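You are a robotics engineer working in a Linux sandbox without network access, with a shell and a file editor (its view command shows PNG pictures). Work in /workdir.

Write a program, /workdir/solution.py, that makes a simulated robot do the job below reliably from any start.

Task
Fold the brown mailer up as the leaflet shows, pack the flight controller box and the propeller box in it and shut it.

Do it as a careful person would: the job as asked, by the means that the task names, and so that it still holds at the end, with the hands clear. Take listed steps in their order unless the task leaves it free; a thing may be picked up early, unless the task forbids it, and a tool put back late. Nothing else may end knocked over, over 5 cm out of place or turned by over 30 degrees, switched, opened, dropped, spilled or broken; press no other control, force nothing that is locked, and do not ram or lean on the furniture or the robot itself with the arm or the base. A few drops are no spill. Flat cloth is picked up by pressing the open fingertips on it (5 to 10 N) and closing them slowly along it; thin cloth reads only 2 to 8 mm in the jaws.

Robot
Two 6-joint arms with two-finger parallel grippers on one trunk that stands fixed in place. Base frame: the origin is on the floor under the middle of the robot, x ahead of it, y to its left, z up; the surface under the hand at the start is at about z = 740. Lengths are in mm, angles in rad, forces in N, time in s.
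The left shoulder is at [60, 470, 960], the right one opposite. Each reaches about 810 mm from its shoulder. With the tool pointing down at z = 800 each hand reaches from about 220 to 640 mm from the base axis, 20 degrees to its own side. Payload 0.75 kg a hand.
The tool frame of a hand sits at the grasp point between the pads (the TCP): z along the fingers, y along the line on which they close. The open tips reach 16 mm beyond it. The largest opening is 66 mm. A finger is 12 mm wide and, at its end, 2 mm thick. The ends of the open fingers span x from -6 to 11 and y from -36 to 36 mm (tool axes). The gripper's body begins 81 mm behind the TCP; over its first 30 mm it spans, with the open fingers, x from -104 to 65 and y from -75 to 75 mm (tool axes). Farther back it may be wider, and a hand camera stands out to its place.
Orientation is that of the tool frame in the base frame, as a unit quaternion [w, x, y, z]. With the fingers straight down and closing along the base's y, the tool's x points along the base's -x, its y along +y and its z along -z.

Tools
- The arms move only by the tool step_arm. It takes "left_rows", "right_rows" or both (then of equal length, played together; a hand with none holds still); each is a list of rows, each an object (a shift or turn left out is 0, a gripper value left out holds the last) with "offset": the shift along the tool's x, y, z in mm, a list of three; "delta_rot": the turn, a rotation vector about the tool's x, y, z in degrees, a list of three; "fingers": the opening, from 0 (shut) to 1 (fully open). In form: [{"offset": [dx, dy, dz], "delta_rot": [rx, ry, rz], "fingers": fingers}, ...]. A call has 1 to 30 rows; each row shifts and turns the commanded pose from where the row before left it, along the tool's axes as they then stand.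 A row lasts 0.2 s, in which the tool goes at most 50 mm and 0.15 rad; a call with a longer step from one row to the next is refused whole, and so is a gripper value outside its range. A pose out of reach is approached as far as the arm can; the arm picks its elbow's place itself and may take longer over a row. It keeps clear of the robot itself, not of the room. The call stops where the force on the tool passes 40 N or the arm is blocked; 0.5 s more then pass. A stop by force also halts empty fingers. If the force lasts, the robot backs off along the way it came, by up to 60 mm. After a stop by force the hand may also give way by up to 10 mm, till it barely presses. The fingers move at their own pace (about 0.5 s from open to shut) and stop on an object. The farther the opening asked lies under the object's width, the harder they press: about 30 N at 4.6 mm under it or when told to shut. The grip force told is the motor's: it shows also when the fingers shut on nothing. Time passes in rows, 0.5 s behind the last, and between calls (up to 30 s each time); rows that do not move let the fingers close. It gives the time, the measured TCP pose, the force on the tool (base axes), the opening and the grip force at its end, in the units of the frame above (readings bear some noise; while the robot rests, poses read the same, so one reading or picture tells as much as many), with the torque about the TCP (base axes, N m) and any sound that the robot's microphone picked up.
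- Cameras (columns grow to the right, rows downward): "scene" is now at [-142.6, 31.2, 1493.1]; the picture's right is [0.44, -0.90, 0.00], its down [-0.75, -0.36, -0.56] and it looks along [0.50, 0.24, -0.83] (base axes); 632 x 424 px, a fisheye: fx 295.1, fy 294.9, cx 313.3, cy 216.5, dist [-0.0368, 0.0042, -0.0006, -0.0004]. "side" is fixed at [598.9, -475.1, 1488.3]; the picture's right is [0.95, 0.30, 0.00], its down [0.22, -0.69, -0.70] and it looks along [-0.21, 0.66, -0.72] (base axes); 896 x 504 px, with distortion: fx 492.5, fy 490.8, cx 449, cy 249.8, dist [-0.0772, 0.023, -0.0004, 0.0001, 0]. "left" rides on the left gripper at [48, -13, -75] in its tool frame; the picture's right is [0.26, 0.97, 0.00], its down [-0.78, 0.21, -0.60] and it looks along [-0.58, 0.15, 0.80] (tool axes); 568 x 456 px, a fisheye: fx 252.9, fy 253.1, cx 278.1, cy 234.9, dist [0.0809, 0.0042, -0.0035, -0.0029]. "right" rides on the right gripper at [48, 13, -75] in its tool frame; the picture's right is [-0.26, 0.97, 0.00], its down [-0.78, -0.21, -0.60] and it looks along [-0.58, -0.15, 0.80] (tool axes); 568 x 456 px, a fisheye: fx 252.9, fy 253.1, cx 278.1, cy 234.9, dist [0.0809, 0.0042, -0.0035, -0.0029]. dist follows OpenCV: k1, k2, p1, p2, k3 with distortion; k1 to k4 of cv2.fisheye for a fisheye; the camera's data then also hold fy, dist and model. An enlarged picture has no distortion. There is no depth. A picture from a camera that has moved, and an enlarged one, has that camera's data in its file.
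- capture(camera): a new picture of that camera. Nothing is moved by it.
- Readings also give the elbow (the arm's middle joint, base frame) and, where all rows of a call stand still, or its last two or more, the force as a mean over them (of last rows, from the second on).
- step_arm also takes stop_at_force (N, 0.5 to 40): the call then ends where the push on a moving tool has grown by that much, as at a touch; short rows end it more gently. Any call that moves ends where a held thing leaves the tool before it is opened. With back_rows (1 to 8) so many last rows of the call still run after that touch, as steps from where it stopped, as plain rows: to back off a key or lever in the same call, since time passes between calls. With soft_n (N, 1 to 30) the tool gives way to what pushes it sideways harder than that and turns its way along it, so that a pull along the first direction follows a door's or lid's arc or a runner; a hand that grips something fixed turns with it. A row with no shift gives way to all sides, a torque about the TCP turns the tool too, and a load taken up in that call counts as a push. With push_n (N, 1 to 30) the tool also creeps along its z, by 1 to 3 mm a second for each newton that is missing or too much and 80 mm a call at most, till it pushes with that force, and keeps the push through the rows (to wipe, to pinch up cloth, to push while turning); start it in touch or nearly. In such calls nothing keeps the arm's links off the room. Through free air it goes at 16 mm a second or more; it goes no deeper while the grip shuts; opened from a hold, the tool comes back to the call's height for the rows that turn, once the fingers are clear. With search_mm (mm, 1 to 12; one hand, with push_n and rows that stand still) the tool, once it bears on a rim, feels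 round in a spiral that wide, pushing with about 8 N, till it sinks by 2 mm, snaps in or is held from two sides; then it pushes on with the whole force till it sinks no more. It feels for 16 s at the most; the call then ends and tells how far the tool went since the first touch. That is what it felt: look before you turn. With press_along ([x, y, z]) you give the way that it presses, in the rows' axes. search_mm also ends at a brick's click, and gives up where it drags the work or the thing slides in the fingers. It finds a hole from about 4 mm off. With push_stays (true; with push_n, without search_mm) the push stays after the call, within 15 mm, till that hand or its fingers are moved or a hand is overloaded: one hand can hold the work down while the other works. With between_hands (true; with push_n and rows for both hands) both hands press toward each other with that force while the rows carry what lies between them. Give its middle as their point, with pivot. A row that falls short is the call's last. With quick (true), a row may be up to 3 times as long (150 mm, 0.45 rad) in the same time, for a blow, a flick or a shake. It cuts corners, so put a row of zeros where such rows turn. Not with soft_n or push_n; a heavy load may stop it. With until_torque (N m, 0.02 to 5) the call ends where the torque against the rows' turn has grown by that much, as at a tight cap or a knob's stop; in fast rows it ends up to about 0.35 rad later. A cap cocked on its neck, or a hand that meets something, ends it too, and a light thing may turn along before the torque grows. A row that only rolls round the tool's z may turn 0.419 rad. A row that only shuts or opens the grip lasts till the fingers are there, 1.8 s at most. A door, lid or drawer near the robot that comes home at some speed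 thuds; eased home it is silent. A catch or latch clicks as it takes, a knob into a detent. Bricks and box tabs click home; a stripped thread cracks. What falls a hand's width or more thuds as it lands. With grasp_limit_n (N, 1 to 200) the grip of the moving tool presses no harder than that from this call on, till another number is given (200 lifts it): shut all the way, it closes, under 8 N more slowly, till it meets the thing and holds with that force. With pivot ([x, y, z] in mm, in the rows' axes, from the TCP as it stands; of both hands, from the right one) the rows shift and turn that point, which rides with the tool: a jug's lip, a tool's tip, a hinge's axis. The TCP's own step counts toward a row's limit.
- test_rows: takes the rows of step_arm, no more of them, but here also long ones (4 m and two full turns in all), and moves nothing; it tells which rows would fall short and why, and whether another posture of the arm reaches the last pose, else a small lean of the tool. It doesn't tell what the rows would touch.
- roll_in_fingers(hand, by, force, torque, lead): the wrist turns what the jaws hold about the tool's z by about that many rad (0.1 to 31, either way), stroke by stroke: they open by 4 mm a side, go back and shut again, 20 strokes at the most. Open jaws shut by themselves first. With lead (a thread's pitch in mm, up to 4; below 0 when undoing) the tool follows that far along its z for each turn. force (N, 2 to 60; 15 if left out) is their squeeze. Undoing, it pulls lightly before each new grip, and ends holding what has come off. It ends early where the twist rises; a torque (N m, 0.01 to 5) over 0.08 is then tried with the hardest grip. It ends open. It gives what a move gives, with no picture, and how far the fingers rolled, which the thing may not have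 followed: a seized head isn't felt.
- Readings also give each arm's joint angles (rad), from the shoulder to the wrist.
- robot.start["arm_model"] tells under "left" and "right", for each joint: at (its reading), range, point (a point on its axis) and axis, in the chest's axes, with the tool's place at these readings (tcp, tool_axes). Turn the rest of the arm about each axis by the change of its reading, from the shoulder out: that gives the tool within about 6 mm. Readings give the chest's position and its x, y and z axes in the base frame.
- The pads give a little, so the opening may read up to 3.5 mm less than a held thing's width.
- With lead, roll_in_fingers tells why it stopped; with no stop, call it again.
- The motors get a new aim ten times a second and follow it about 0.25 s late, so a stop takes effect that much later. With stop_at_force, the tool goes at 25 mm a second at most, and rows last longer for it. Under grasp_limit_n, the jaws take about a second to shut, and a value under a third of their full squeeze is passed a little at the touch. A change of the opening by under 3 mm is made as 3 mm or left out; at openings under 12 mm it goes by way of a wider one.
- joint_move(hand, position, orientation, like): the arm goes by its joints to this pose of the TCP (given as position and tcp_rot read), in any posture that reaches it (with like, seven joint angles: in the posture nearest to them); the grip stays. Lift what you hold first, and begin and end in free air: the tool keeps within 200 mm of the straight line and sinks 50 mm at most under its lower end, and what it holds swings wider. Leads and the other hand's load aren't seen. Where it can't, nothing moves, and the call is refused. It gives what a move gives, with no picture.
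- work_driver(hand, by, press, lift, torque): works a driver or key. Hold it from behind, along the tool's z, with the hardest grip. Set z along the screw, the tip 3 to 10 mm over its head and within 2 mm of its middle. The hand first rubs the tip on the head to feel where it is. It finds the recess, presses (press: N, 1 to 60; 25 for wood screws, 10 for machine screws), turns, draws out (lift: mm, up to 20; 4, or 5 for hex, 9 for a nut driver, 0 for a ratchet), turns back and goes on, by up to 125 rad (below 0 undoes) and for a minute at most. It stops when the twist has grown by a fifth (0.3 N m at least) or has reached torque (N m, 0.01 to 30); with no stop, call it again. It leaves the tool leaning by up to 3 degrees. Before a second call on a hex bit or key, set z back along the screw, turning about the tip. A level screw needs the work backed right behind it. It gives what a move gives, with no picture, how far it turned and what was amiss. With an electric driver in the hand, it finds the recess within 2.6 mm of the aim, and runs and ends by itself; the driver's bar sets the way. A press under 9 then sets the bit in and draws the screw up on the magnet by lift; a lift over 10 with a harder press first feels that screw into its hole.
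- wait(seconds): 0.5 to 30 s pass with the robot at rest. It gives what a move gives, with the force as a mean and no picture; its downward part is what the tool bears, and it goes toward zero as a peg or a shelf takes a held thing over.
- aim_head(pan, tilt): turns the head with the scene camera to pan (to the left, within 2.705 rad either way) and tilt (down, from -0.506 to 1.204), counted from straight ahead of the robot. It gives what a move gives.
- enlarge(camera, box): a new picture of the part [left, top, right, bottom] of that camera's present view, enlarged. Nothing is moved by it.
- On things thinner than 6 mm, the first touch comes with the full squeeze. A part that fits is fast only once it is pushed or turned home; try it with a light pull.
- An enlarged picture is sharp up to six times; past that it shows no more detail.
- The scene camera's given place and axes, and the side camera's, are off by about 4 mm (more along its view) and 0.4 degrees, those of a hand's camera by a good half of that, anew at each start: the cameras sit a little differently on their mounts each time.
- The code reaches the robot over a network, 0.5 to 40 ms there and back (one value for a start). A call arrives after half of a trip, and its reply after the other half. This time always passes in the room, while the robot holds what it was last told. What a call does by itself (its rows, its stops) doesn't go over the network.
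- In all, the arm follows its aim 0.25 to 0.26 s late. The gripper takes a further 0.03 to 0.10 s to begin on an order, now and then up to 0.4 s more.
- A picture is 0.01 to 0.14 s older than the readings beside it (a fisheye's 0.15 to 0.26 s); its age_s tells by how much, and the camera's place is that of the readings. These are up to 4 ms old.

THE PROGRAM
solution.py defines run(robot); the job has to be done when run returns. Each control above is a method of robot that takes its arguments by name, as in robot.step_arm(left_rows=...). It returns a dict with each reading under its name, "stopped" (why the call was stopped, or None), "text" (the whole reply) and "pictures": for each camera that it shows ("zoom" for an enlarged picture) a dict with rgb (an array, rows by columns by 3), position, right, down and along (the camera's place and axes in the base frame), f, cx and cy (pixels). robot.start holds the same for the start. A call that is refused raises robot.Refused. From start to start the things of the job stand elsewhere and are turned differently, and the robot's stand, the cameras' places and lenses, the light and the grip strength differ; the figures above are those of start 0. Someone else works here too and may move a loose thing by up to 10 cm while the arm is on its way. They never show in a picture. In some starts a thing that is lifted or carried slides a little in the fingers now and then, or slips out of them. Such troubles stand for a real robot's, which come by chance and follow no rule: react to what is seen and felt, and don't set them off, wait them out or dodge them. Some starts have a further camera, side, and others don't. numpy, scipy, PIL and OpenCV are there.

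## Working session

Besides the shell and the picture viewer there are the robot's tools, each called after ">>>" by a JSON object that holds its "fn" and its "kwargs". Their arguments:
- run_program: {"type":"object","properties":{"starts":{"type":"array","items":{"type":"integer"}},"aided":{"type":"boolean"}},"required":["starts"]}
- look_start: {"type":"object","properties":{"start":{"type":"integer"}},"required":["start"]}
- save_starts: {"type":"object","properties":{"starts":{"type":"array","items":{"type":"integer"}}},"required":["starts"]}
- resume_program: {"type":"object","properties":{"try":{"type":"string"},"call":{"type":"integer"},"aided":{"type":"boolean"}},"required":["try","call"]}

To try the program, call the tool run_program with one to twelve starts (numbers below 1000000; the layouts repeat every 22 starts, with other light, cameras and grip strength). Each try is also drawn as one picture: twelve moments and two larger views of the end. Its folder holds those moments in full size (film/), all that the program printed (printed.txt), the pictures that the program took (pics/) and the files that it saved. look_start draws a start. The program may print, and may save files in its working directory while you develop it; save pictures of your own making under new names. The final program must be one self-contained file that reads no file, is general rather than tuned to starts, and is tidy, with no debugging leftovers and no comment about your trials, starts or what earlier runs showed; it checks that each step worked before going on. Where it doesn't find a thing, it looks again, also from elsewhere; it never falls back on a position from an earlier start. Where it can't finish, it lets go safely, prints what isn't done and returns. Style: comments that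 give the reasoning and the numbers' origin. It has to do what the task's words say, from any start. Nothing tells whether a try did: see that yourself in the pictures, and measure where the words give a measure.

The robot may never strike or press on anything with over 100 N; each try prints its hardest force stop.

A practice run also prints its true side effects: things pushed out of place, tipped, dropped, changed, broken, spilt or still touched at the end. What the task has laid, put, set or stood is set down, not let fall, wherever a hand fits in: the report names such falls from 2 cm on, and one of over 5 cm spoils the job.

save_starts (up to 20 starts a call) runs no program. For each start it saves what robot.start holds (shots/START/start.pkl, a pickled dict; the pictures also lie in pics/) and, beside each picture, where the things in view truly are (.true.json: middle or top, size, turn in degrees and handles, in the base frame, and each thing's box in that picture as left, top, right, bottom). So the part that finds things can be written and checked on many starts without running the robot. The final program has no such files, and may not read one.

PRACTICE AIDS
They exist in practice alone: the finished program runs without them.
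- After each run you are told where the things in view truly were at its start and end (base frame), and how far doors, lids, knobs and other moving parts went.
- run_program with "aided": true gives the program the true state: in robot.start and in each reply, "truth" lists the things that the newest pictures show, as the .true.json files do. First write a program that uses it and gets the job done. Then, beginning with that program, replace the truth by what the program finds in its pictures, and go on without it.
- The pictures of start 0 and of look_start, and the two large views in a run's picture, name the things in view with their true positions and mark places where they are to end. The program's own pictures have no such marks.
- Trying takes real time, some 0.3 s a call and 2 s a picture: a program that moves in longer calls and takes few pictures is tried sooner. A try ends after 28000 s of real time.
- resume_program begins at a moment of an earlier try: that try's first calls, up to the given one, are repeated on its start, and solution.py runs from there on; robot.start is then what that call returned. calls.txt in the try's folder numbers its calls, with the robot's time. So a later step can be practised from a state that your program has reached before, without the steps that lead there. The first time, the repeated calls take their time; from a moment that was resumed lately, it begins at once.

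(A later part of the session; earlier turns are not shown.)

```bash
cd /workdir; cat src/f_fold.py
```

```text
PRYING = (0, 11, -90)                       # the lean keeps the inner finger off the card
CREASE_MOMENT = 0.95                        # N mm per mm of length that a crease takes while it is folded
SPATULA = (0, 60, -90)                      # low enough for the lower finger to slip under a pried panel

# The left hand folds the front and the back wall, in stances that go by the wall's angle. The right one holds
# the blank: its stance, its opening, its way in and the spot where it presses. One fingertip keeps the blank
# from turning only if it stands roughly in line with the push.
Wall = namedtuple("Wall", "name end stances holding span way_in spot")
# The lid goes on from the back wall, so there the hand turns along and keeps it between its fingers.
BACK = Wall("back", 1, {0: SPATULA, 25: (3, 71, -68), 60: (9, 77, -28), 100: (33, 63, 28), 130: (55, 49, 50), 165: (60, 47, 51)},
            (-72, 39, 42), 0, [(170, -20, 80), (50, -15, 45)], (20, -20))
FRONT = Wall("front", -1, {0: SPATULA, 30: (-12, 64, -125), 60: (-22, 58, -158), 125: (-25, 56, -160), 160: (-26, 51, -161)},
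             (-86, 20, 94), 56, [(170, 5, 100), (45, 5, 90)], (38, 34))


class Folder(Worker):
    """The folding steps. A crease springs back by four tenths of the angle that it was bent to, so
    walls and ears are folded nearly flat for a few seconds and then stand square by themselves."""

    def __init__(self, hands, eyes):
        super().__init__(hands, eyes)
        self.pried = Counter()

    def pry(self, arm, crease, reach, degrees):
        """Raise a flat panel, which ends `reach` mm beyond its crease. No finger gets under
        it, so the outer fingertip stands on the table, pushes against the panel's edge and takes it along by
        friction. Too light a foot climbs the edge, too heavy a one sticks to the table: attempts differ."""
        down, push = ((3, 7), (5, 9), (2, 6), (7, 11))[self.pried[arm, reach] % 4]
        self.pried[arm, reach] += 1

        def pose(radius, angle, force, lift=0.0):
            return self.at(arm, crease + radius * (X * cos(angle) + Z * sin(angle)) + lift * Z, PRYING, 50, force, -1)

        self.go(arm, [pose(reach + 8, 0, 0 * Z, 40), pose(reach + 8, 0, 0 * Z, 11)], 16, free=True)
        self.go(arm, [pose(reach + 8, 0, -4 * Z)], 4)
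        crease = vec(crease[0], crease[1], self.tip(arm, -1)[2])
        self.go(arm, [pose(reach + 8, 0, -down * Z - 2 * X), pose(reach, 0, -down * Z - push * X)], 3)
        trace("edge", crease[2], self.tip(arm, -1) - reach * X - crease)
        radius = self.tip(arm, -1)[0] - crease[0]
        self.go(arm, [pose(radius, a, Z - np.interp(degrees - a, (-6, 12), (0, 5)) * (X * cos(a) + Z * sin(a)))
                      for a in (0, 3, *np.linspace(8, degrees, 8))], 7)
        self.go(arm, [pose(reach + 22, a, 0 * Z) for a in (degrees - 5, 25)], 16, free=True)

    def behind(self, wall, angle, x, radius, load=0):
        """The left hand's lower finger behind the wall. Past 134 degrees the ears' roots bear on the base."""
        along, inward = vec(0, wall.end * cos(angle), sin(angle)), vec(0, -wall.end * sin(angle), cos(angle))
        place = vec(x, wall.end * WALL_Y, 0) + radius * along + np.interp(angle, (0, 45), (2, -2)) * inward
        gap = OPEN if wall is BACK else np.interp(angle, (100, 130), (OPEN, 30))
        force = CREASE_MOMENT * 180 / radius * inward - np.interp(angle, (125, 158), (0, 13)) * Z
        return self.at(self.left, place, blend(angle, wall.stances), gap, load * force, finger=-1)

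    def swing(self, wall, start, stop, x, radius, loads):
        count = int(abs(stop - start) / 9) + 2
        self.go(self.left, [self.behind(wall, angle, x, radius, load) for angle, load
                            in zip(np.linspace(start, stop, count), np.linspace(*loads, count))], 12)

    def hold_blank(self, wall, spot):
        """The right hand comes in, or steps over from where it holds, and presses on this spot."""
        arm, (azimuth, lean, spin) = self.right, wall.holding
        stance = azimuth, lean - arm.crowding(self.at(arm, (*spot, 0), wall.holding)) / 2.8, spin    # 2.8 mm a degree
        if arm.force.any():
            self.go(arm, [self.at(arm, (*place, 16), stance, wall.span) for place in (self.tip(arm)[:2], spot)], 16, free=True)
        else:
            self.come(arm, stance, wall.span, *wall.way_in, (*spot, 13))
        self.hold(arm, *spot, stance, wall.span, newtons=18 if wall is BACK else 22)

    def leave_blank(self, wall):
        self.leave(self.left)
        self.leave(self.right, (*self.tip(self.right)[:2], 13), *wall.way_in[::-1])

    def pry_handle(self, handle, crease, reach):
        """A finger would wedge under the wall itself. So a small panel on it is pried up as a handle."""
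        self.come(self.left, PRYING, 50)
        for _ in range(5):
            if self.mailer.angles[handle] <= 10:
                self.pry(self.left, crease, reach, 50)
                self.go(self.left, [self.at(self.left, (180, crease[1], 40), PRYING, 50, finger=-1)], 20, free=True)
                self.eyes.look({handle: 15})
        if self.mailer.angles[handle] <= 10:
            raise Snag(f"the {handle} does not come off the table")

    def slip_under(self, *places):
        poses = [self.at(self.left, place, SPATULA, OPEN, finger=-1) for place in places]
        self.go(self.left, poses[:1], 20, free=True)
        self.go(self.left, poses[1:], 8)

    def lift_back_wall(self):
        """Lift the lid by its wing until it is upright, after which the back wall stays ajar."""
        self.hold_blank(BACK, (70, 145))
        self.pry_handle("left wing", vec(WING_X, 176, 0), WING_END - WING_X)
        self.hold_blank(BACK, vec(*BACK.spot) + (0, 14 + self.short))
        self.slip_under((160, 180, 14), (145, 180, 5), (108, 180, 5), (92, 180, 7), (74, 180, 13))
        check("in")
        self.swing(BACK, 8, 96, 74, 123, (1, 1))
        check("96")
        self.swing(BACK, 85, 40, 78, 123, (0.5, 0))
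        self.go(self.left, [self.behind(BACK, 36, 175, 123)], 16, free=True)
        self.leave_blank(BACK)

    def lift_front_wall(self):
        """Lift the front wall by its ear and get the finger behind it. Returns the finger's angle there."""
        self.hold_blank(FRONT, (38, 2))
        self.pry_handle("left front ear", vec(EAR_X, -76, 0), EAR_END - EAR_X)
        self.slip_under((160, -100, 14), (150, -100, 5), (125, -104, 5), (100, -107, 6), (76, -108, 7))
        self.swing(FRONT, 10, 80, 79, 53, (1, 1))
        check("75")
        self.swing(FRONT, 70, 20, 82, 53, (0.5, 0))
        # The pried ear would dig into the card beside the base like a pawl, so it is bent back flat.
        self.go(self.left, [self.behind(FRONT, *spot) for spot in ((15, 170, 53), (80, 170, 42), (80, 130, 42))], 16, free=True)
        self.go(self.left, [self.behind(FRONT, angle, 130, 38, -0.4) for angle in (60, 45, 30, 15, 6, 6)], 8)
        self.go(self.left, [self.behind(FRONT, *spot) for spot in ((35, 140, 40), (35, 170, 45), (8, 170, 53))], 16, free=True)
        self.go(self.left, [self.behind(FRONT, 8, 110, 53), self.behind(FRONT, 12, 66, 53)], 10, free=True)
        self.hold_blank(FRONT, FRONT.spot)
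        return 12

    def fold_wall(self, wall, radius):
        """Fold the wall over, with the finger this far from its crease, and hold it while the crease settles."""
        # A wall that is folded a second time has its ear bent back, and the finger has to pass behind that.
        ajar = min(self.mailer.angles[wall.name] - 12, 43 if wall is BACK else 58)
        if ajar < 10:
            ajar = self.lift_front_wall()
        else:
            self.hold_blank(wall, wall.spot)
            self.come(self.left, blend(ajar, wall.stances), OPEN)
            self.go(self.left, [self.behind(wall, ajar, x, radius) for x in (185, 66)], 16, free=True)
        check("behind")
        self.swing(wall, ajar + 8, 110, 66, radius, (0.6, 1))
        check("110")
        self.swing(wall, 115, 158, 66, radius, (1, 1))
        self.hands.wait(20 if wall is BACK else 10)
        check("158")
        self.swing(wall, 150, 75, 66, radius, (0.7, 0))
        self.go(self.left, [self.behind(wall, 70, 190, radius)])
        self.leave_blank(wall)

    def raise_walls(self):
        self.persist("lifting the back wall", self.lift_back_wall, {"back": 42, "lid": 2, "left wing": 20},
                     lambda angles: angles["back"] > 22)
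        D.stage("lift")
        self.ahead = min(22, self.right.crowding(self.at(self.right, (*BACK.spot, 0), BACK.holding, frame=HOME)))
        trace("ahead", self.ahead)
        # The lid's weight pulls the back wall outward. Under 85 degrees its ears would keep the side walls from locking.
        for radius in (57, 59, 61):
            if 22 < self.mailer.angles["back"] < 85:
                self.attempt("raising the back wall", lambda: self.fold_wall(BACK, radius), {"back": 88, "lid": -20, "left wing": 20})
        if self.mailer.angles["back"] < 75:
            raise Trouble("the back wall does not stay up")
        self.ahead = 0.0
        D.stage("back")
        self.persist("raising the front wall", lambda: self.fold_wall(FRONT, 53),
                     {"front": 88, "left front ear": -12, "right front ear": -20}, lambda angles: angles["front"] > 82)

    def fold_ear(self, arm, wall):
        """Shut fingers come in low from the side and take the ear round until it nearly meets its wall."""
        end = 1 if wall == "back" else -1
        stances = {"back": {20: (8, 56, -22), 95: (-3, 51, -19), 170: (-20, 55, -33)},
                   "front": {-45: (3, 56, -35), 20: (-8, 56, -35), 95: (0, 51, -25), 170: (21, 55, -19)}}[wall]
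        height = 22                         # low down, where the wall gives least
        root = vec(EAR_X, end * (WALL_Y + height / np.tan(np.radians(max(60, self.mailer.angles[wall])))), height)

        def pose(angle, radius=42, load=0, lift=0):
            along, inward = vec(cos(angle), -end * sin(angle), 0), vec(-sin(angle), -end * cos(angle), 0)
            place = root + radius * along + np.interp(angle, (90, 150), (-4, 0)) * inward + lift * Z
            return self.at(arm, place, blend(angle, stances), 0, load * CREASE_MOMENT * 58 / radius * inward)

        start = -60 if wall == "back" else -45      # folding the wall over has bent its ears back by up to 45 and 25 degrees
        self.go(arm, [pose(10, 72, lift=20), pose(-25, 72, lift=14), pose(start, 66, lift=8), pose(start, lift=6)], 20, free=True)
        self.go(arm, [pose(angle, load=1) for angle in np.linspace(start + 15, 170, 21)], 10)
        self.hands.wait(1)
        self.go(arm, [pose(angle) for angle in (150, 130, 110, 90, 70)] + [pose(40, 60), pose(25, 72, lift=20)], 14)

    def fold_ears_on(self, arm):
        holder, beside = self.hands.other(arm), ON_SIDE_PANEL
        self.come(holder, beside, 0, (180, 0, 35), (140, 0, 13))
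        self.hold(holder, 140, 0, beside, newtons=20)
        self.come(arm, (8, 56, -22), 0, (190, 50, 50))
        for wall in ("back", "front"):
            if self.mailer.angles[f"{arm.name} {wall} ear"] < 78:
                self.fold_ear(arm, wall)
        self.leave(arm)
        if arm is self.left:
            self.stand_walls(arm)
        self.leave(holder, (143, 0, 15), (180, 0, 35))

    def fold_ears(self):
        for arm in (self.right, self.left):
            ears = {f"{arm.name} {wall} ear": 92 for wall in ("back", "front")}
            self.persist(f"folding the {arm.name} ears in", lambda: self.fold_ears_on(arm),
                         {"front": 86, "back": 86} | ears, lambda angles: all(angles[ear] >= 78 for ear in ears))
        for _ in range(2):
            if min(self.mailer.angles["front"], self.mailer.angles["back"]) < 82:
                self.attempt("standing the walls up", lambda: self.fold_ears_on(self.left), {"front": 86, "back": 86})

    def stand_walls(self, arm):
        """A worked crease stays anywhere within 17 degrees, and folding the ears has pushed the walls to
        the outer end of that range. There the ears would stand in the way of the side walls' tops."""
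        stance, lid = (18, 56, -20), self.mailer.angles["lid"]

        def behind_lid(back, x=76):
            place = vec(x, WALL_Y + 3, 0) + HEIGHT * vec(0, cos(back), sin(back)) + 50 * vec(0, cos(back + lid), sin(back + lid))
            return self.at(arm, place, stance)

        self.come(arm, stance, 0)
        self.go(arm, [behind_lid(58, 170), behind_lid(58)], 20, free=True)
        self.go(arm, [behind_lid(back) for back in (70, 82, 92, 92)], 10)
        check("stand")
        self.go(arm, [behind_lid(78), behind_lid(70, 170)], 10)
        self.leave(arm)
        self.come(arm, PRYING, 0, (110, -92, 90))
        self.go(arm, [self.at(arm, (60, y, z), PRYING) for y, z in ((-92, 80), (-92, 48), (-59, 48), (-59, 48), (-72, 48), (-75, 90))], 10)
        self.leave(arm, (150, -60, 110))

    def roll_side(self, arm):
        """Raise the outer wall, roll the inner one over the ears and pinch the two together."""
        holder, holding = self.hands.other(arm), (0, 8, 55)
        stances = {65: (8, 50, -90), 110: (8, 45, -90), 150: (3, 35, -90), 180: (-25, 21, -90), 210: (-66, 21, -89),
                   240: (-82, 22, -88), 270: ASTRIDE_WALL}
        clicks = self.hands.clicks
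        self.come(holder, holding, 0, (170, -15, 100), (40, -15, 90), (40, -10, 13))
        self.hold(holder, 40, -10, holding, newtons=17)

        def pose(angle, finger, radius=42, load=1):
            """A fingertip behind the inner wall, which has turned by this angle in all."""
            outer, stance = np.clip(angle - 35, 0, 90), blend(angle, stances)
            place = vec(SIDE_X, 0, CARD / 2)
            for length, toward in ((HEIGHT, outer), (INNER_X - TOP_X, (outer + angle) / 2), (radius, angle), (2, angle - 90)):
                place += length * vec(cos(toward), 0, sin(toward))
            lever = radius + np.interp(angle, (190, 220), (INNER_X - TOP_X, 0))
            force = load * (1.2 if outer < 90 else CREASE_MOMENT * 108 / lever) * vec(-sin(angle), 0, cos(angle))
            behind_wall = (place[0] - SIDE_X - np.interp(angle, (170, 200), (16, 3))) / attitude(*stance)[0, 1]
            return self.at(arm, place, stance, OPEN if angle < 130 else min(OPEN, behind_wall), force, finger)

        def bent():
            return self.mailer.angles[arm.name + " inner"] + self.mailer.angles[arm.name + " top"]

        # The wall's top has two creases, and the first to give goes on giving. A finger that starts close to
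        # them and slides away from them loads the outer one more, which has to be folded first.
        radii = {70: (28,), 115: (16,), 190: (31,), 232: (51,), 265: (35,)}
        self.come(arm, PRYING, 50)
        if self.mailer.angles[arm.name + " outer"] < 18:
            for _ in range(5):
                self.pry(arm, vec((TOP_X + INNER_X) / 2, 0, 0), INNER_END - (TOP_X + INNER_X) / 2, 62)
                self.go(arm, [self.at(arm, (265, 0, 45), PRYING, 50, finger=-1)], 20, free=True)
                self.eyes.look({arm.name + " inner": 15})
                if bent() > 8:
                    break
            # The outer finger slips under the pried wall and lifts the whole side. It comes down only
            # just beyond the wall's edge, since other things lie close by.
            self.go(arm, [pose(22, -1, 84, 0), pose(14, -1, 76, 0)], 20, free=True)
            self.go(arm, [pose(8, -1, 70, 0), pose(8, -1, 52, 0)] + [pose(angle, -1) for angle in range(16, 127, 10)], 9)
            check("126")
            self.go(arm, [pose(angle, -1, 42, 0) for angle in (105, 85, 65, 48)] + [pose(40, -1, 95, 0)], 16)
        if bent() > 70:
            # A rolled wall has sprung open again. The outer finger stands it up, and the hand turns about that finger.
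            self.go(arm, [self.at(arm, (x, 0, z), SPATULA, OPEN, finger=-1) for x, z in ((235, 100), (175, 32))], 20, free=True)
            self.go(arm, [self.at(arm, (x, 0, z), SPATULA, OPEN, finger=-1) for x, z in ((120, 31), (104, 36), (94, 44))]
                    + [self.at(arm, (95, 0, 44), (-8, 40, -90), 40, finger=-1)], 9)
            self.go(arm, [pose(angle, 1, radius) for angle, radius in ((220, 33), (226, 42), (232, 51))], 5)
        else:
            # Now the inner finger rolls it, while the outer one keeps the outer wall from springing back.
            self.go(arm, [self.at(arm, (x, 0, z), stances[65], OPEN, finger=1) for x, z in ((235, 130), (235, 80), (200, 78))], 20, free=True)
            self.go(arm, [pose(angle, 1, *blend(angle, radii)) for angle in range(70, 191, 10)], 9)
            check("190")
            self.go(arm, [pose(angle, 1, *blend(angle, radii)) for angle in range(197, 233, 7)], 5)
        check("232")
        self.go(arm, [pose(angle, 1, *blend(angle, radii)) for angle in range(235, 266, 5)], 3)
        check("265")

        def pinch(height, gap, push=0):
            return self.at(arm, (EAR_X, 0, height), stances[270], gap, -push * Z)

        for push in (14, 20, 26):
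            self.hands.move({arm: [pinch(33, 0)] * 5}, grasp_limit_n=30)
            self.hands.move({arm: [pinch(33, 0), pinch(28, 0, push - 2), pinch(16, 0, push)]}, 3, grasp_limit_n=push / 2 + 2)
            check("down")
            self.hands.move({arm: [pinch(20, 0), pinch(20, 24), pinch(20, 24)]}, grasp_limit_n=30)
            if self.hands.clicks >= clicks + 2:
                break
            self.go(arm, [pinch(33, 18)], 8)
        self.leave(arm, (EAR_X, -10, 90), (150, -20, 110))
        self.leave(holder, (40, -10, 15), (40, -15, 90), (170, -15, 100))
        if self.hands.clicks == clicks:
            raise Snag("the tabs did not click")
        self.locked.append(arm)
        self.eyes.fix({f"{arm.name} {part}": angle for part, angle in
                       (("top", 81), ("inner", 99), ("front ear", 90), ("back ear", 90))})
        return {arm.name + " outer": 90}

    def roll_sides(self):
        for arm in self.arms:
            outer, top, inner = (f"{arm.name} {part}" for part in ("outer", "top", "inner"))
            self.persist(f"locking the {arm.name} side wall", lambda: self.roll_side(arm),
                         {outer: 45, inner: 50, top: 40}, lambda angles: arm in self.locked and angles[outer] > 80)
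            self.eyes.fix({outer: 90, "front": 89.5, "back": 89.5})
            D.stage("roll_" + arm.name)
```

```bash
cd /workdir; cat src/f_pack.py; cat src/z_run.py
```

```text
GRIP_HEIGHT = 6.0                           # fingertips above a box's underside
LOW, HIGH = 38, 88                          # fingertips while a box passes over the table, and over the tray's wall
PACKING_LEAN = 14                           # toward the front, which keeps the hand's camera off the lid
# The hand as blocks (corner, opposite corner) in tool axes from the fingertips: rail, motor and two cameras.
BULK = np.array([[(-24, -76, -115), (14, 76, -90)], [(-42, -30, -230), (30, 30, -115)],
                 [(-118, -21, -156), (-40, 21, -112)], [(36, -27, -112), (65, 27, -85)]], float)
TRUNK_X = 200                               # the robot keeps a low hand at least this far ahead of its middle


class Packer(Folder):
    """Moves the two boxes: out of the blank's way at first, and into the tray later."""

    def __init__(self, hands, eyes):
        super().__init__(hands, eyes)
        # Parked (x, y, heading), a box is clear of the blank at HOME and of the hands that fold it. The
        # berths in the tray leave room for a finger between the boxes and for the wings beside them.
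        self.boxes = {self.right: Box("flight controller box", 68, 52, 2, (567, -125, 0), (28, 2)),
                      self.left: Box("propeller box", 92, 40, 1, (400, 505, 56), (33, 3))}

    def in_tray(self, place):
        return self.mailer.angles["left outer"] > 45 and np.all(np.abs(self.mailer.local(place)[:2]) < (SIDE_X, WALL_Y))

    def holds(self, arm):
        """The pads give, so the opening reads a little less than the box's width."""
        return abs(self.hands.gap(arm) - self.boxes[arm].size[1] + 1) < 3.5 and self.hands.grip(arm) > 4

    def glance(self, arm, place, reach):
        """Look for this hand's box near a place with the hand's own camera."""
        self.hands.wait(0.6)
        view = self.eyes.hand_view(arm)
        keep(view.picture["rgb"])
        return self.boxes[arm].find(view, place, (reach, reach))

    def seek(self, arm):
        """Find this hand's box: with the head camera on its half of the table, else with the hand's."""
        box, middle = self.boxes[arm], HOME.origin + vec(70, -220 * arm.side, 0)
        self.go_away(*self.arms)
        if box.find(self.eyes.head_view(middle, 340), middle, (220, 310)):
            return
        for place, below in (((170, -40, 190), (20, 0, 0)), ((250, 100, 150), (250, 130, 0)), ((380, 0, 150), (380, 20, 0))):
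            self.go(arm, [self.at(arm, place, (-60, PACKING_LEAN, 120), OPEN, frame=HOME)], free=True)
            if self.glance(arm, self.at(arm, below, (0, 0, 0), frame=HOME).place, 170):
                return self.go_away(arm)
        raise Trouble(f"the {box.name} is not seen")

    def room_for(self, arm, place, axes, gap):
        """Whether the hand can come straight down on this place without touching the card or the robot."""
        card = np.vstack([RIMS[name][0] @ rotation.T + shift for name, (rotation, shift) in self.mailer.panel_frames().items()])
        card = card[card[:, 2] > TABLE + 8]
        fingers = [[(-7 - d / 2.7, -gap / 2 - 3 - d / 2.4, -d), (6 + d / 3.7, gap / 2 + 3 + d / 2.4, 10 - d)] for d in range(10, 70, 10)]
        blocks = np.vstack([BULK + np.array([[-4], [4]]), fingers])
        for height in range(0, 120, 10):
            seen = ((card - place - height * Z) @ axes)[:, None]
            touching = np.all((seen > blocks[:, 0]) & (seen < blocks[:, 1]), axis=2).any()
            if touching or not arm.reaches(Pose(place + height * Z, axes), 0.05):
                return False
        return place[0] + np.minimum(BULK[:, 0] * axes[0], BULK[:, 1] * axes[0]).sum(axis=1).min() > TRUNK_X - 15

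    def pick(self, arm, leans):
        """Take the box by its long sides. The hand leans along it, so that the pads lie flat. Returns the lean."""
        box = self.boxes[arm]
        inside = self.in_tray(box.place)
        gap = box.size[1] + 12 if inside else OPEN

        def pose(height, gap=gap):
            return Pose(vec(*box.place[:2], TABLE + CARD * inside + height), attitude(end + 180, lean, end), gap)

        for _ in range(4):                  # until the box lies still under the hand
            ways = [(lean, end) for lean in leans for end in box.heading + vec(0, 180)
                    if self.room_for(arm, box.place + GRIP_HEIGHT * Z, attitude(end + 180, lean, end), gap)]
            if not ways:
                raise Snag(f"there is no room to grasp the {box.name}")
            lean, end = max(ways, key=lambda way: (way[0] == ways[0][0], cos(way[1] - box.parking[2])))
            place = box.place
            if inside:
                self.come(arm, (-90, PACKING_LEAN, 90), gap, (170, -15, 115))
            self.go(arm, [pose(115), pose(80)], free=True)
            if not self.glance(arm, place, 40):
                self.draw_back()
                self.seek(arm)
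            elif np.linalg.norm(box.place - place) < 12 and abs(sin(box.heading - end)) < 0.2:
                end += wrap(2 * (box.heading - end)) / 2
                break
        else:
            raise Snag(f"the {box.name} is not where it was seen")
        self.go(arm, [pose(80), pose(28)], 16, free=True)
        self.hands.move({arm: [pose(GRIP_HEIGHT)]}, 7)
        trace("pick", self.hands.where(arm)[0] - box.place, lean, end)
        if self.hands.where(arm)[0][2] > pose(GRIP_HEIGHT + 7).place[2]:
            raise Snag(f"a finger has come down on top of the {box.name}")
        self.hands.move({arm: [pose(GRIP_HEIGHT, 0)] * 6}, grasp_limit_n=20)
        self.carry(arm, [pose(HIGH if inside else LOW, 0)], 10)
        return lean

    def carry(self, arm, path, step):
        if self.holds(arm):
            self.hands.move({arm: path}, step, trim=[arm], again=0)
        trace("carry", self.hands.gap(arm), self.hands.grip(arm))
        if not self.holds(arm):
            raise Snag(f"the {self.boxes[arm].name} is not in the fingers")

    def set_down(self, arm, place, axes):
        """Lower the box until it bears on this place, let go of it and lift the hand."""
        gap = self.boxes[arm].size[1] + 8
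        self.carry(arm, [Pose(place + (GRIP_HEIGHT + 18) * Z, axes, 0)], 10)
        self.go(arm, [Pose(place + GRIP_HEIGHT * Z, axes, 0, -2 * Z)], 4)
        trace("down", self.hands.where(arm)[0] - place, self.hands.gap(arm))
        if self.hands.where(arm)[0][2] > place[2] + GRIP_HEIGHT + 12:
            raise Snag(f"the {self.boxes[arm].name} does not go down")
        self.hands.move({arm: [Pose(place + GRIP_HEIGHT * Z, axes, gap)] * 4}, grasp_limit_n=200)
        self.go(arm, [Pose(place + height * Z, axes, gap) for height in (30, 85)], 10, free=True)

    def take_to_parking(self, arm, lean):
        x, y, heading = self.boxes[arm].parking
        card = np.vstack(list(self.mailer.corners().values()))
        spots = [vec(x, y - arm.side * out, TABLE) for out in range(0, 30, 5)]
        place = next((spot for spot in spots if np.linalg.norm(card - spot, axis=1).min() > 50), spots[-1])
        axes = attitude(heading + 180, abs(lean), heading + 180 * (lean < 0))
        if self.tip(arm)[2] > LOW + 20:
            self.carry(arm, [self.at(arm, spot, self.stance_now(arm)) for spot in ((170, -10, HIGH), (235, 0, LOW))], 16)
        if self.mailer.angles["back"] > 20 and self.tip(arm)[0] < 230:      # round the standing lid's wing
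            self.carry(arm, [self.at(arm, (240, self.tip(arm)[1], LOW), self.stance_now(arm))], 16)
        self.carry(arm, [Pose(place + LOW * Z, axes, 0)], 20)
        self.set_down(arm, place, axes)

    def parked(self, arm):
        box = self.boxes[arm]
        return np.linalg.norm(box.place[:2] - box.parking[:2]) < 30 and abs(sin(box.heading - box.parking[2])) < 0.3

    def stowed(self, arm):
        """Whether the box lies in the tray where it is clear of the wing and the flap."""
        box, turned = self.boxes[arm], self.boxes[arm].heading - self.mailer.heading - 90
        x, y, _ = self.mailer.local(box.place) * vec(arm.side, 1, 1)
        return abs(x - box.berth[0]) < 12 and abs(sin(turned)) < 0.22 and -52 < y - box.size[0] / 2 < 59 - box.size[0]

    def take_to_tray(self, arm):
        box, stance = self.boxes[arm], (-90, PACKING_LEAN, 90)
        x, y = box.berth
        if self.tip(arm)[2] < LOW + 20:
            self.carry(arm, [self.at(arm, place, stance) for place in (
                (240, max(60, self.tip(arm)[1] - 80), LOW), (222, 30, LOW), (170, -10, LOW + 10), (155, -10, HIGH))], 20)
        self.carry(arm, [self.at(arm, place, stance) for place in ((x, -8, HIGH), (x, y, HIGH))], 20)
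        # The box may have slid along between the fingers, and the long one has only 7 mm to spare at each end.
        self.hands.wait(0.6)
        middle = self.hands.where(arm)[0] - GRIP_HEIGHT * Z
        share, place, _ = box.match(self.eyes.hand_view(arm), middle, vec(16, 16), 1, self.mailer.heading + vec(-90, 90))
        trace("in hand", share, self.mailer.axes.T @ (place - middle))
        y -= (place - middle) @ self.mailer.axes[:, 1] * (share > 0.5)
        berth = self.at(arm, (x, y, CARD), stance)
        self.carry(arm, [self.at(arm, (x, y, HIGH), stance)], 10)
        self.set_down(arm, berth.place, berth.axes)
        seen = self.glance(arm, berth.place, 30)
        trace("in tray", self.mailer.local(box.place), box.heading - self.mailer.heading)
        self.leave(arm, (x, -10, 95), (170, -15, 100))
        return seen and self.stowed(arm)

    def move_box(self, arm, into_tray=False):
        """Bring this hand's box to its parking place, or by way of that into the tray."""
        box, lean = self.boxes[arm], PACKING_LEAN
        for attempt in range(7):
            trace("--", box.name, into_tray, attempt)
            self.seek(arm)
            if self.parked(arm) and not into_tray:
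                return
            try:
                self.look()
                if into_tray:
                    self.align()
                straight = into_tray and (self.parked(arm) or self.in_tray(box.place) and attempt % 2)
                lean = self.pick(arm, (PACKING_LEAN,) if straight else (PACKING_LEAN, -14, 25, -25, 35))
                if not straight:
                    self.take_to_parking(arm, lean)
                elif self.take_to_tray(arm):
                    return
            except Snag as snag:
                print(f"moving the {box.name}: {snag}")
                trace("SNAG", snag)
                check("snag")
                self.put_back(arm, lean)
                self.draw_back()
        raise Trouble(f"the {box.name} could not be moved")

    def put_back(self, arm, lean):
        """A box that is still in the fingers after a snag is set down at its parking place."""
        for _ in range(3):
            if self.holds(arm):
                here, axes = self.hands.where(arm)
                try:
                    self.carry(arm, [Pose(vec(*here[:2], TABLE + (HIGH if self.tip(arm)[0] < 150 else LOW)), axes, 0)], 10)
                    self.take_to_parking(arm, lean)
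                except Snag as snag:
                    print(f"putting the {self.boxes[arm].name} back: {snag}")

    def make_room(self):
        """The flight controller box lies where the blank has to go, the other where the left hand has to."""
        self.move_box(self.right)
        self.look()
        self.align()
        for arm in self.arms:
            self.move_box(arm)

    def pack_both(self):
        for arm in self.boxes:
            self.move_box(arm, into_tray=True)


def run(robot):
    hands = Hands(robot)
    worker = Closer(hands, Eyes(hands))
    steps = {
        "find the mailer": worker.survey,
        "slide it into reach": worker.make_room,
        "raise the back and the front wall": worker.raise_walls,
        "fold the ears in": worker.fold_ears,
        "lock the side walls": worker.roll_sides,
        "pack the two boxes": worker.pack_both,
        "fold the flap and the wings": worker.fold_lid_parts,
        "shut the lid": worker.shut,
    }
    for done, step in enumerate(steps.values()):
        try:
            step()
        except (Trouble, robot.Refused) as trouble:
            print(f"Stopped, because {trouble}. Not done: {'; '.join(list(steps)[done:])}.")
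            break
    else:
        print("The mailer is folded, packed and shut.")
    try:
        worker.draw_back()
    except Snag as snag:
        print(f"The hands are not all the way back: {snag}")
```

```bash
cd /workdir; cat src/e_work.py; cat src/a_geom.py
```

```text
# ---------------------------------------------------------------------------------------------
# Working on the mailer. Places are given in its frame and written for the right hand; the left
# hand mirrors them. A stance is (azimuth, lean, spin) as in attitude().
# ---------------------------------------------------------------------------------------------
# Both hands reach all of the blank here, and it stays on the table and clear of the battery packs.
HOME = Mailer(372, 84, -90)
TRAY_HOME = Mailer(373, 68, -90)            # the tray is narrower, and the right hand has to reach into it
AWAY = (400, -50, 240), (-30, 10, -90)      # where a hand waits, out of the head camera's view
LOOKOUT = (200, -20, 200), (0, 25, -90)      # from here a hand's camera sees all of the mailer
BESIDE = (235, 0, 120)                      # here a hand can turn any way without touching the standing lid
# Poses from which the hand cameras see the blank with all joints of the wrist turned differently.
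SURVEY = (((150, 0, 120), (-30, 5, 0)), ((110, -10, 65), (-20, 35, 85)), ((130, 60, 90), (10, 30, 40)),
          ((120, 20, 75), (-70, 25, -90)), ((110, 40, 70), (15, 48, -100)), ((110, 90, 80), (-35, 25, -150)))
ON_SIDE_PANEL, ASTRIDE_WALL = (0, 20, -90), (-86, 22, -85)      # stances that clear the standing walls and lid
# Places on the blank, well inside a panel, where a fingertip can press.
PRESS_SPOTS = np.array([(side * x, y, 0.0) for side in (-1, 1) for x, y in (
    (125, -25), (125, 0), (125, 25), (192, 0), (60, 0), (0, -85), (60, -88), (0, 88), (60, 88), (0, 170), (50, 170))])


class Worker:
    def __init__(self, hands, eyes):
        self.hands, self.eyes = hands, eyes
        self.left, self.right = self.arms = hands.left, hands.right
        self.short = 0.0                    # how far short of HOME the flat blank has to stay
        self.ahead = 0.0                    # how far beyond HOME the present step needs the mailer
        self.locked = []                    # the arms on whose side the wall has clicked home

    @property
    def mailer(self):
        return self.eyes.mailer

    def at(self, arm, place, stance, gap=0.0, force=(0, 0, 0), finger=0, frame=None):
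        """A waypoint. With finger = +1 or -1, place is that of the fingertip on that side of the tool's
        y axis, not of the middle between the two."""
        mirror = vec(arm.side, 1, 1)
        axes = attitude(*stance) if isinstance(stance, tuple) else stance
        place = np.array(place, float) - finger * axes[:, 1] * gap / 2
        axes = mirror[:, None] * axes * vec(1, arm.side, 1)
        return (frame or self.mailer).pose(place * mirror, axes, gap, np.array(force, float) * mirror)

    def tip(self, arm, finger=0):
        """Where the hand, or one fingertip, truly is, in the terms of at()."""
        place, axes = self.hands.where(arm)
        mirror = vec(arm.side, 1, 1)
        return self.mailer.local(place + finger * arm.side * axes[:, 1] * self.hands.gap(arm) / 2) * mirror

    def go(self, arm, path, step=32.0, free=False):
        return self.hands.move({arm: path}, step, trim=[arm] if free else [])

    def stance_now(self, arm):
        """The tool axes that the hand was last told, in the terms of at()."""
        return vec(arm.side, 1, 1)[:, None] * (self.mailer.axes.T @ arm.true_pose(arm.q)[1]) * vec(1, arm.side, 1)

    def leave(self, arm, *places):
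        """Draw the hand back by way of these places to its own side, without turning it."""
        axes, gap = self.stance_now(arm), self.hands.gap(arm)
        self.go(arm, [self.at(arm, place, axes, gap) for place in (*places, BESIDE)], 24, free=True)

    def come(self, arm, stance, gap, *places):
        """Turn the hand while it is beside the mailer, then bring it in by way of these places."""
        self.go(arm, [self.at(arm, place, stance, gap) for place in (BESIDE, *places)], 28, free=True)

    def go_away(self, *arms):
        self.hands.move({arm: [self.at(arm, *AWAY, OPEN, frame=HOME)] for arm in arms}, trim=arms)

    def draw_back(self):
        """After a snag the hands let go of the card, back out along their fingers and go aside."""
        for arm in sorted(self.arms, key=lambda arm: -arm.force[2]) if self.mailer else ():     # a holding hand goes last
            (place, axes), gap = self.hands.where(arm), min(OPEN, self.hands.gap(arm) + 8)
            if self.tip(arm)[0] > 300:
                continue
            way = [Pose(place - back * axes[:, 2] + 0.2 * back * Z, axes, gap) for back in (0, 10, 40, 70, 95)]
            for _ in range(3):
                try:
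                    self.go(arm, [pose for pose in way if arm.reaches(pose)] or way, 10)
                    self.go(arm, [Pose(*self.hands.where(arm))], free=True)
                    self.go(arm, [self.at(arm, (*BESIDE[:2], max(BESIDE[2], self.tip(arm)[2])), AWAY[1], gap)], 20, free=True)
                    break
                except Snag:
                    way = way[2:] or way
        self.go_away(*self.arms)

    def view_from(self, arm):
        self.go(arm, [self.at(arm, *LOOKOUT, OPEN, frame=HOME)], free=True)
        self.hands.wait(0.6)
        return self.eyes.hand_view(arm)

    def look(self, expected=None):
        """Look at the mailer with the head camera, and if need be again with the hands away or from a hand."""
        for elsewhere in (None, None, self.right, self.left):
            try:
                return self.eyes.look(expected, elsewhere and self.view_from(elsewhere))
            except Snag:
                self.go_away(*self.arms)
        raise Trouble("the mailer is no longer seen")

    def attempt(self, what, step, expected):
        """Take a step and look at the creases that it works on."""
        trace("--", what)
        self.align()
        try:
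            expected = step() or expected
        except Snag as snag:
            print(f"{what}: {snag}")
            trace("SNAG", snag)
            check("snag")
            self.draw_back()
        self.look(expected)

    def persist(self, what, step, expected, done, tries=5):
        """Take a step again until it is seen to be done."""
        for _ in range(tries):
            if not done(self.mailer.angles):
                self.attempt(what, step, expected)
        if not done(self.mailer.angles):
            raise Trouble(f"{what} did not work in {tries} tries")

    def survey(self):
        """Find the blank, if need be with a hand's camera, and calibrate both arms on it."""
        for elsewhere in (None, None, self.right, self.left):
            self.go_away(*self.arms)
            if not self.eyes.find_blank(elsewhere and self.view_from(elsewhere)):
                continue
            views = [self.eyes.head_view(self.mailer.origin + self.mailer.axes @ vec(0, 70, 0), 250)]
            for place, stance in SURVEY:
                self.hands.move({arm: [self.at(arm, place, stance, OPEN, frame=HOME)] for arm in self.arms},
                                trim=self.arms)
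                self.hands.wait(0.6)        # the arm settles, and a picture is up to 0.26 s old
                views += [self.eyes.hand_view(arm) for arm in self.arms]
            if self.eyes.calibrate(views):
                return
        raise Trouble("the flat mailer was not found")

    def align(self):
        """Bring the mailer home. The blank slides to within a few mm; the tray is dragged less exactly."""
        near, square = (15, 7) if self.locked else (9, 3)
        home = TRAY_HOME if len(self.locked) == 2 else HOME
        for _ in range(9):
            start, angles = self.mailer, self.mailer.angles
            flat = angles["back"] < 20
            shift = home.origin + (-self.short if flat else self.ahead) * X - start.origin
            swing = wrap(home.heading - start.heading)
            trace("align", shift, swing)
            if np.linalg.norm(shift) < near and abs(swing) < square:
                return
            if angles["flap"] > 20 or not self.locked and max(angles["left outer"], angles["right outer"]) > 10:
                return                      # there is nothing to take it by
            part = shift * 90 / max(90, np.linalg.norm(shift)), np.clip(swing, -30, 30)
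            try:
                if self.locked:
                    self.drag(self.locked[0], *part)
                else:
                    self.slide(*part)
            except Snag as snag:
                print(f"moving the mailer: {snag}")
                trace("SNAG", snag)
                self.draw_back()
            self.go_away(*self.arms)
            self.look()
            stuck = (start.origin + shift - self.mailer.origin)[0] > 6
            if flat and stuck and np.linalg.norm(shift) < 40 and abs(swing) < 10:   # the flap has met the leaflet's stand
                self.short = min(30, HOME.origin[0] - self.mailer.origin[0])
        if np.linalg.norm(shift) > 30 or abs(swing) > 10:
            raise Trouble("the mailer does not slide into reach")

    def slide(self, shift, swing):
        """Rubber grips card better than card grips the table, so the blank follows two fingertips that press
        on it far apart. Once a wall stands they press on the side panels."""
        start, left, right = self.mailer, self.left, self.right
        flat = start.angles["back"] < 20

        def carried(spot, share):
            return start.origin + share * shift + spot @ about(Z, start.heading + share * swing).T

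        def footing(arm):
            """A spot to press on, and the tool's axes, that are within easy reach all the way."""
            wish = vec(385, 105 - 140 * arm.side, TABLE)
            nearest = sorted(PRESS_SPOTS, key=lambda spot: np.linalg.norm(carried(spot, 0.5) - wish))
            for spot in nearest[:3] if flat else [145 * arm.side * X]:
                for lean in (28, 18, 8) if flat else (20, 35, 48):
                    axes = attitude(-120 * arm.side, lean, 180) if flat else self.at(arm, Z, (0, lean, -90)).axes
                    if all(arm.reaches(Pose(carried(spot, share) + height * Z, axes), 0.1)
                           for share in (0, 0.5, 1) for height in (0, 80)):
                        return spot, axes
            raise Snag(f"the {arm.name} hand finds nothing to press on")

        footings = {arm: footing(arm) for arm in self.arms}

        def poses(share, height, lead=dict.fromkeys(self.arms, 0), rows=1):
            return {arm: [Pose(carried(spot, share) + height * Z + lead[arm], axes, 0)] * rows
                    for arm, (spot, axes) in footings.items()}

        def behind(share):
            return {arm: (path[0].place - self.hands.where(arm)[0]) * (X + Y) for arm, path in poses(share, 0).items()}

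        if not flat:
            self.hands.move({arm: [self.at(arm, BESIDE, ON_SIDE_PANEL)] for arm in self.arms}, trim=self.arms)
        self.hands.move(poses(0, 60))
        self.hands.move(poses(0, 10), 16, trim=self.arms)
        self.hands.move(poses(0, 10, rows=7), push_n=6)
        landed, lead = behind(0), dict.fromkeys(self.arms, 0)
        self.hands.move(poses(0.5, 10), 4, push_n=6)
        # The soft arms trail by up to 25 mm. They are led on until they have made that up, but for what
        # would only stretch the card, and are eased before they lift.
        for _ in range(4):
            self.hands.move(poses(1, 10, lead, rows=2), 4, push_n=6)
            lag = {arm: now - landed[arm] for arm, now in behind(1).items()}
            across = unit(carried(footings[left][0], 1) - carried(footings[right][0], 1))
            lag = {arm: lag[arm] + arm.side * across * (across @ (lag[left] - lag[right])) / 2 for arm in lag}
            trace("lag", lag[left], lag[right])
            lead = {arm: np.clip(lead[arm] + lag[arm], -35, 35) for arm in lag}
            in_reach = all(arm.reaches(path[0], 0.03) for arm, path in poses(1, 10, lead).items())
            if max(map(np.linalg.norm, lag.values())) < 2.5 or not in_reach:
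                break
        self.hands.move(poses(1, 10), 8, push_n=6)
        self.hands.move(poses(1, 80), 12, trim=self.arms)
        self.eyes.mailer = Mailer(*(start.origin + shift)[:2], start.heading + swing, start.angles)

    def drag(self, arm, shift, swing):
        """Take the mailer by a locked side wall and draw it over the table."""
        start, grip, stance = self.mailer, (EAR_X, -10, 42), (-90, 22, -90)
        self.come(arm, stance, 40, (150, -10, 100), (EAR_X, -10, 90))
        self.go(arm, [self.at(arm, grip, stance, 40)], 10)
        self.hands.move({arm: [self.at(arm, grip, stance)] * 6}, grasp_limit_n=30)
        self.eyes.mailer = Mailer(*(start.origin + shift)[:2], start.heading + swing, start.angles)
        self.go(arm, [self.at(arm, grip, stance)], 5)
        self.go(arm, [self.at(arm, grip, stance, 40)] * 4)
        self.leave(arm, (EAR_X, -10, 90), (150, -10, 100))

    def hold(self, arm, x, y, stance, gap=0, newtons=18, level=CARD):
        """Press the card down with the fingertips, which hover 10 mm over the spot."""
        self.go(arm, [self.at(arm, (x, y, level + 1), stance, gap, (0, 0, -8))], 5)
        touch = self.tip(arm)
        trace("hold", touch)
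        if abs(touch[2] - level - 1) > 5:
            raise Snag("the holding hand did not come down on the card")
        self.go(arm, [self.at(arm, touch, stance, gap, -newtons * Z)])
import re
from collections import Counter, namedtuple

import numpy as np
import cv2
from scipy.ndimage import gaussian_filter, map_coordinates
from scipy.spatial.transform import Rotation

# ---------------------------------------------------------------------------------------------
# Small geometry helpers. Lengths are in mm; angles that describe the card or a hand's attitude
# are in degrees, joint angles in rad.
# ---------------------------------------------------------------------------------------------
X, Y, Z = np.eye(3)
TABLE = 740.0


class Trouble(Exception):
    """A step did not work and cannot be put right."""


class Snag(Trouble):
    """A step did not work this time. The hands draw back, and it is tried again."""


def vec(*numbers):
    return np.array(numbers, float)


def unit(v):
    return v / np.linalg.norm(v)


def cos(degrees):
    return np.cos(np.radians(degrees))


def sin(degrees):
    return np.sin(np.radians(degrees))


def wrap(degrees):
    return (degrees + 180) % 360 - 180


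def blend(at, table):
    """Linear interpolation in a table that maps numbers to tuples."""
    return tuple(np.interp(at, list(table), column) for column in zip(*table.values()))


def turn(rotvec):
    """Rotation matrix of a rotation vector in rad (Rodrigues)."""
    x, y, z = rotvec
    a = np.sqrt(x * x + y * y + z * z) + 1e-12
    k = np.array([[0, -z, y], [z, 0, -x], [-y, x, 0]]) / a
    return np.eye(3) + np.sin(a) * k + (1 - np.cos(a)) * k @ k


def about(axis, degrees):
    return turn(axis * np.radians(degrees))


def rotvec_of(matrix):
    return Rotation.from_matrix(matrix).as_rotvec()


def attitude(azimuth, lean, spin):
    """Tool axes for a hand whose body leans by `lean` from the vertical toward `azimuth`.
    Before it leans, its fingers point down and its camera lies toward `spin`."""
    upright = about(Z, spin) @ np.diag([1.0, -1.0, -1.0])
    return about(vec(-sin(azimuth), cos(azimuth), 0), lean) @ upright
```

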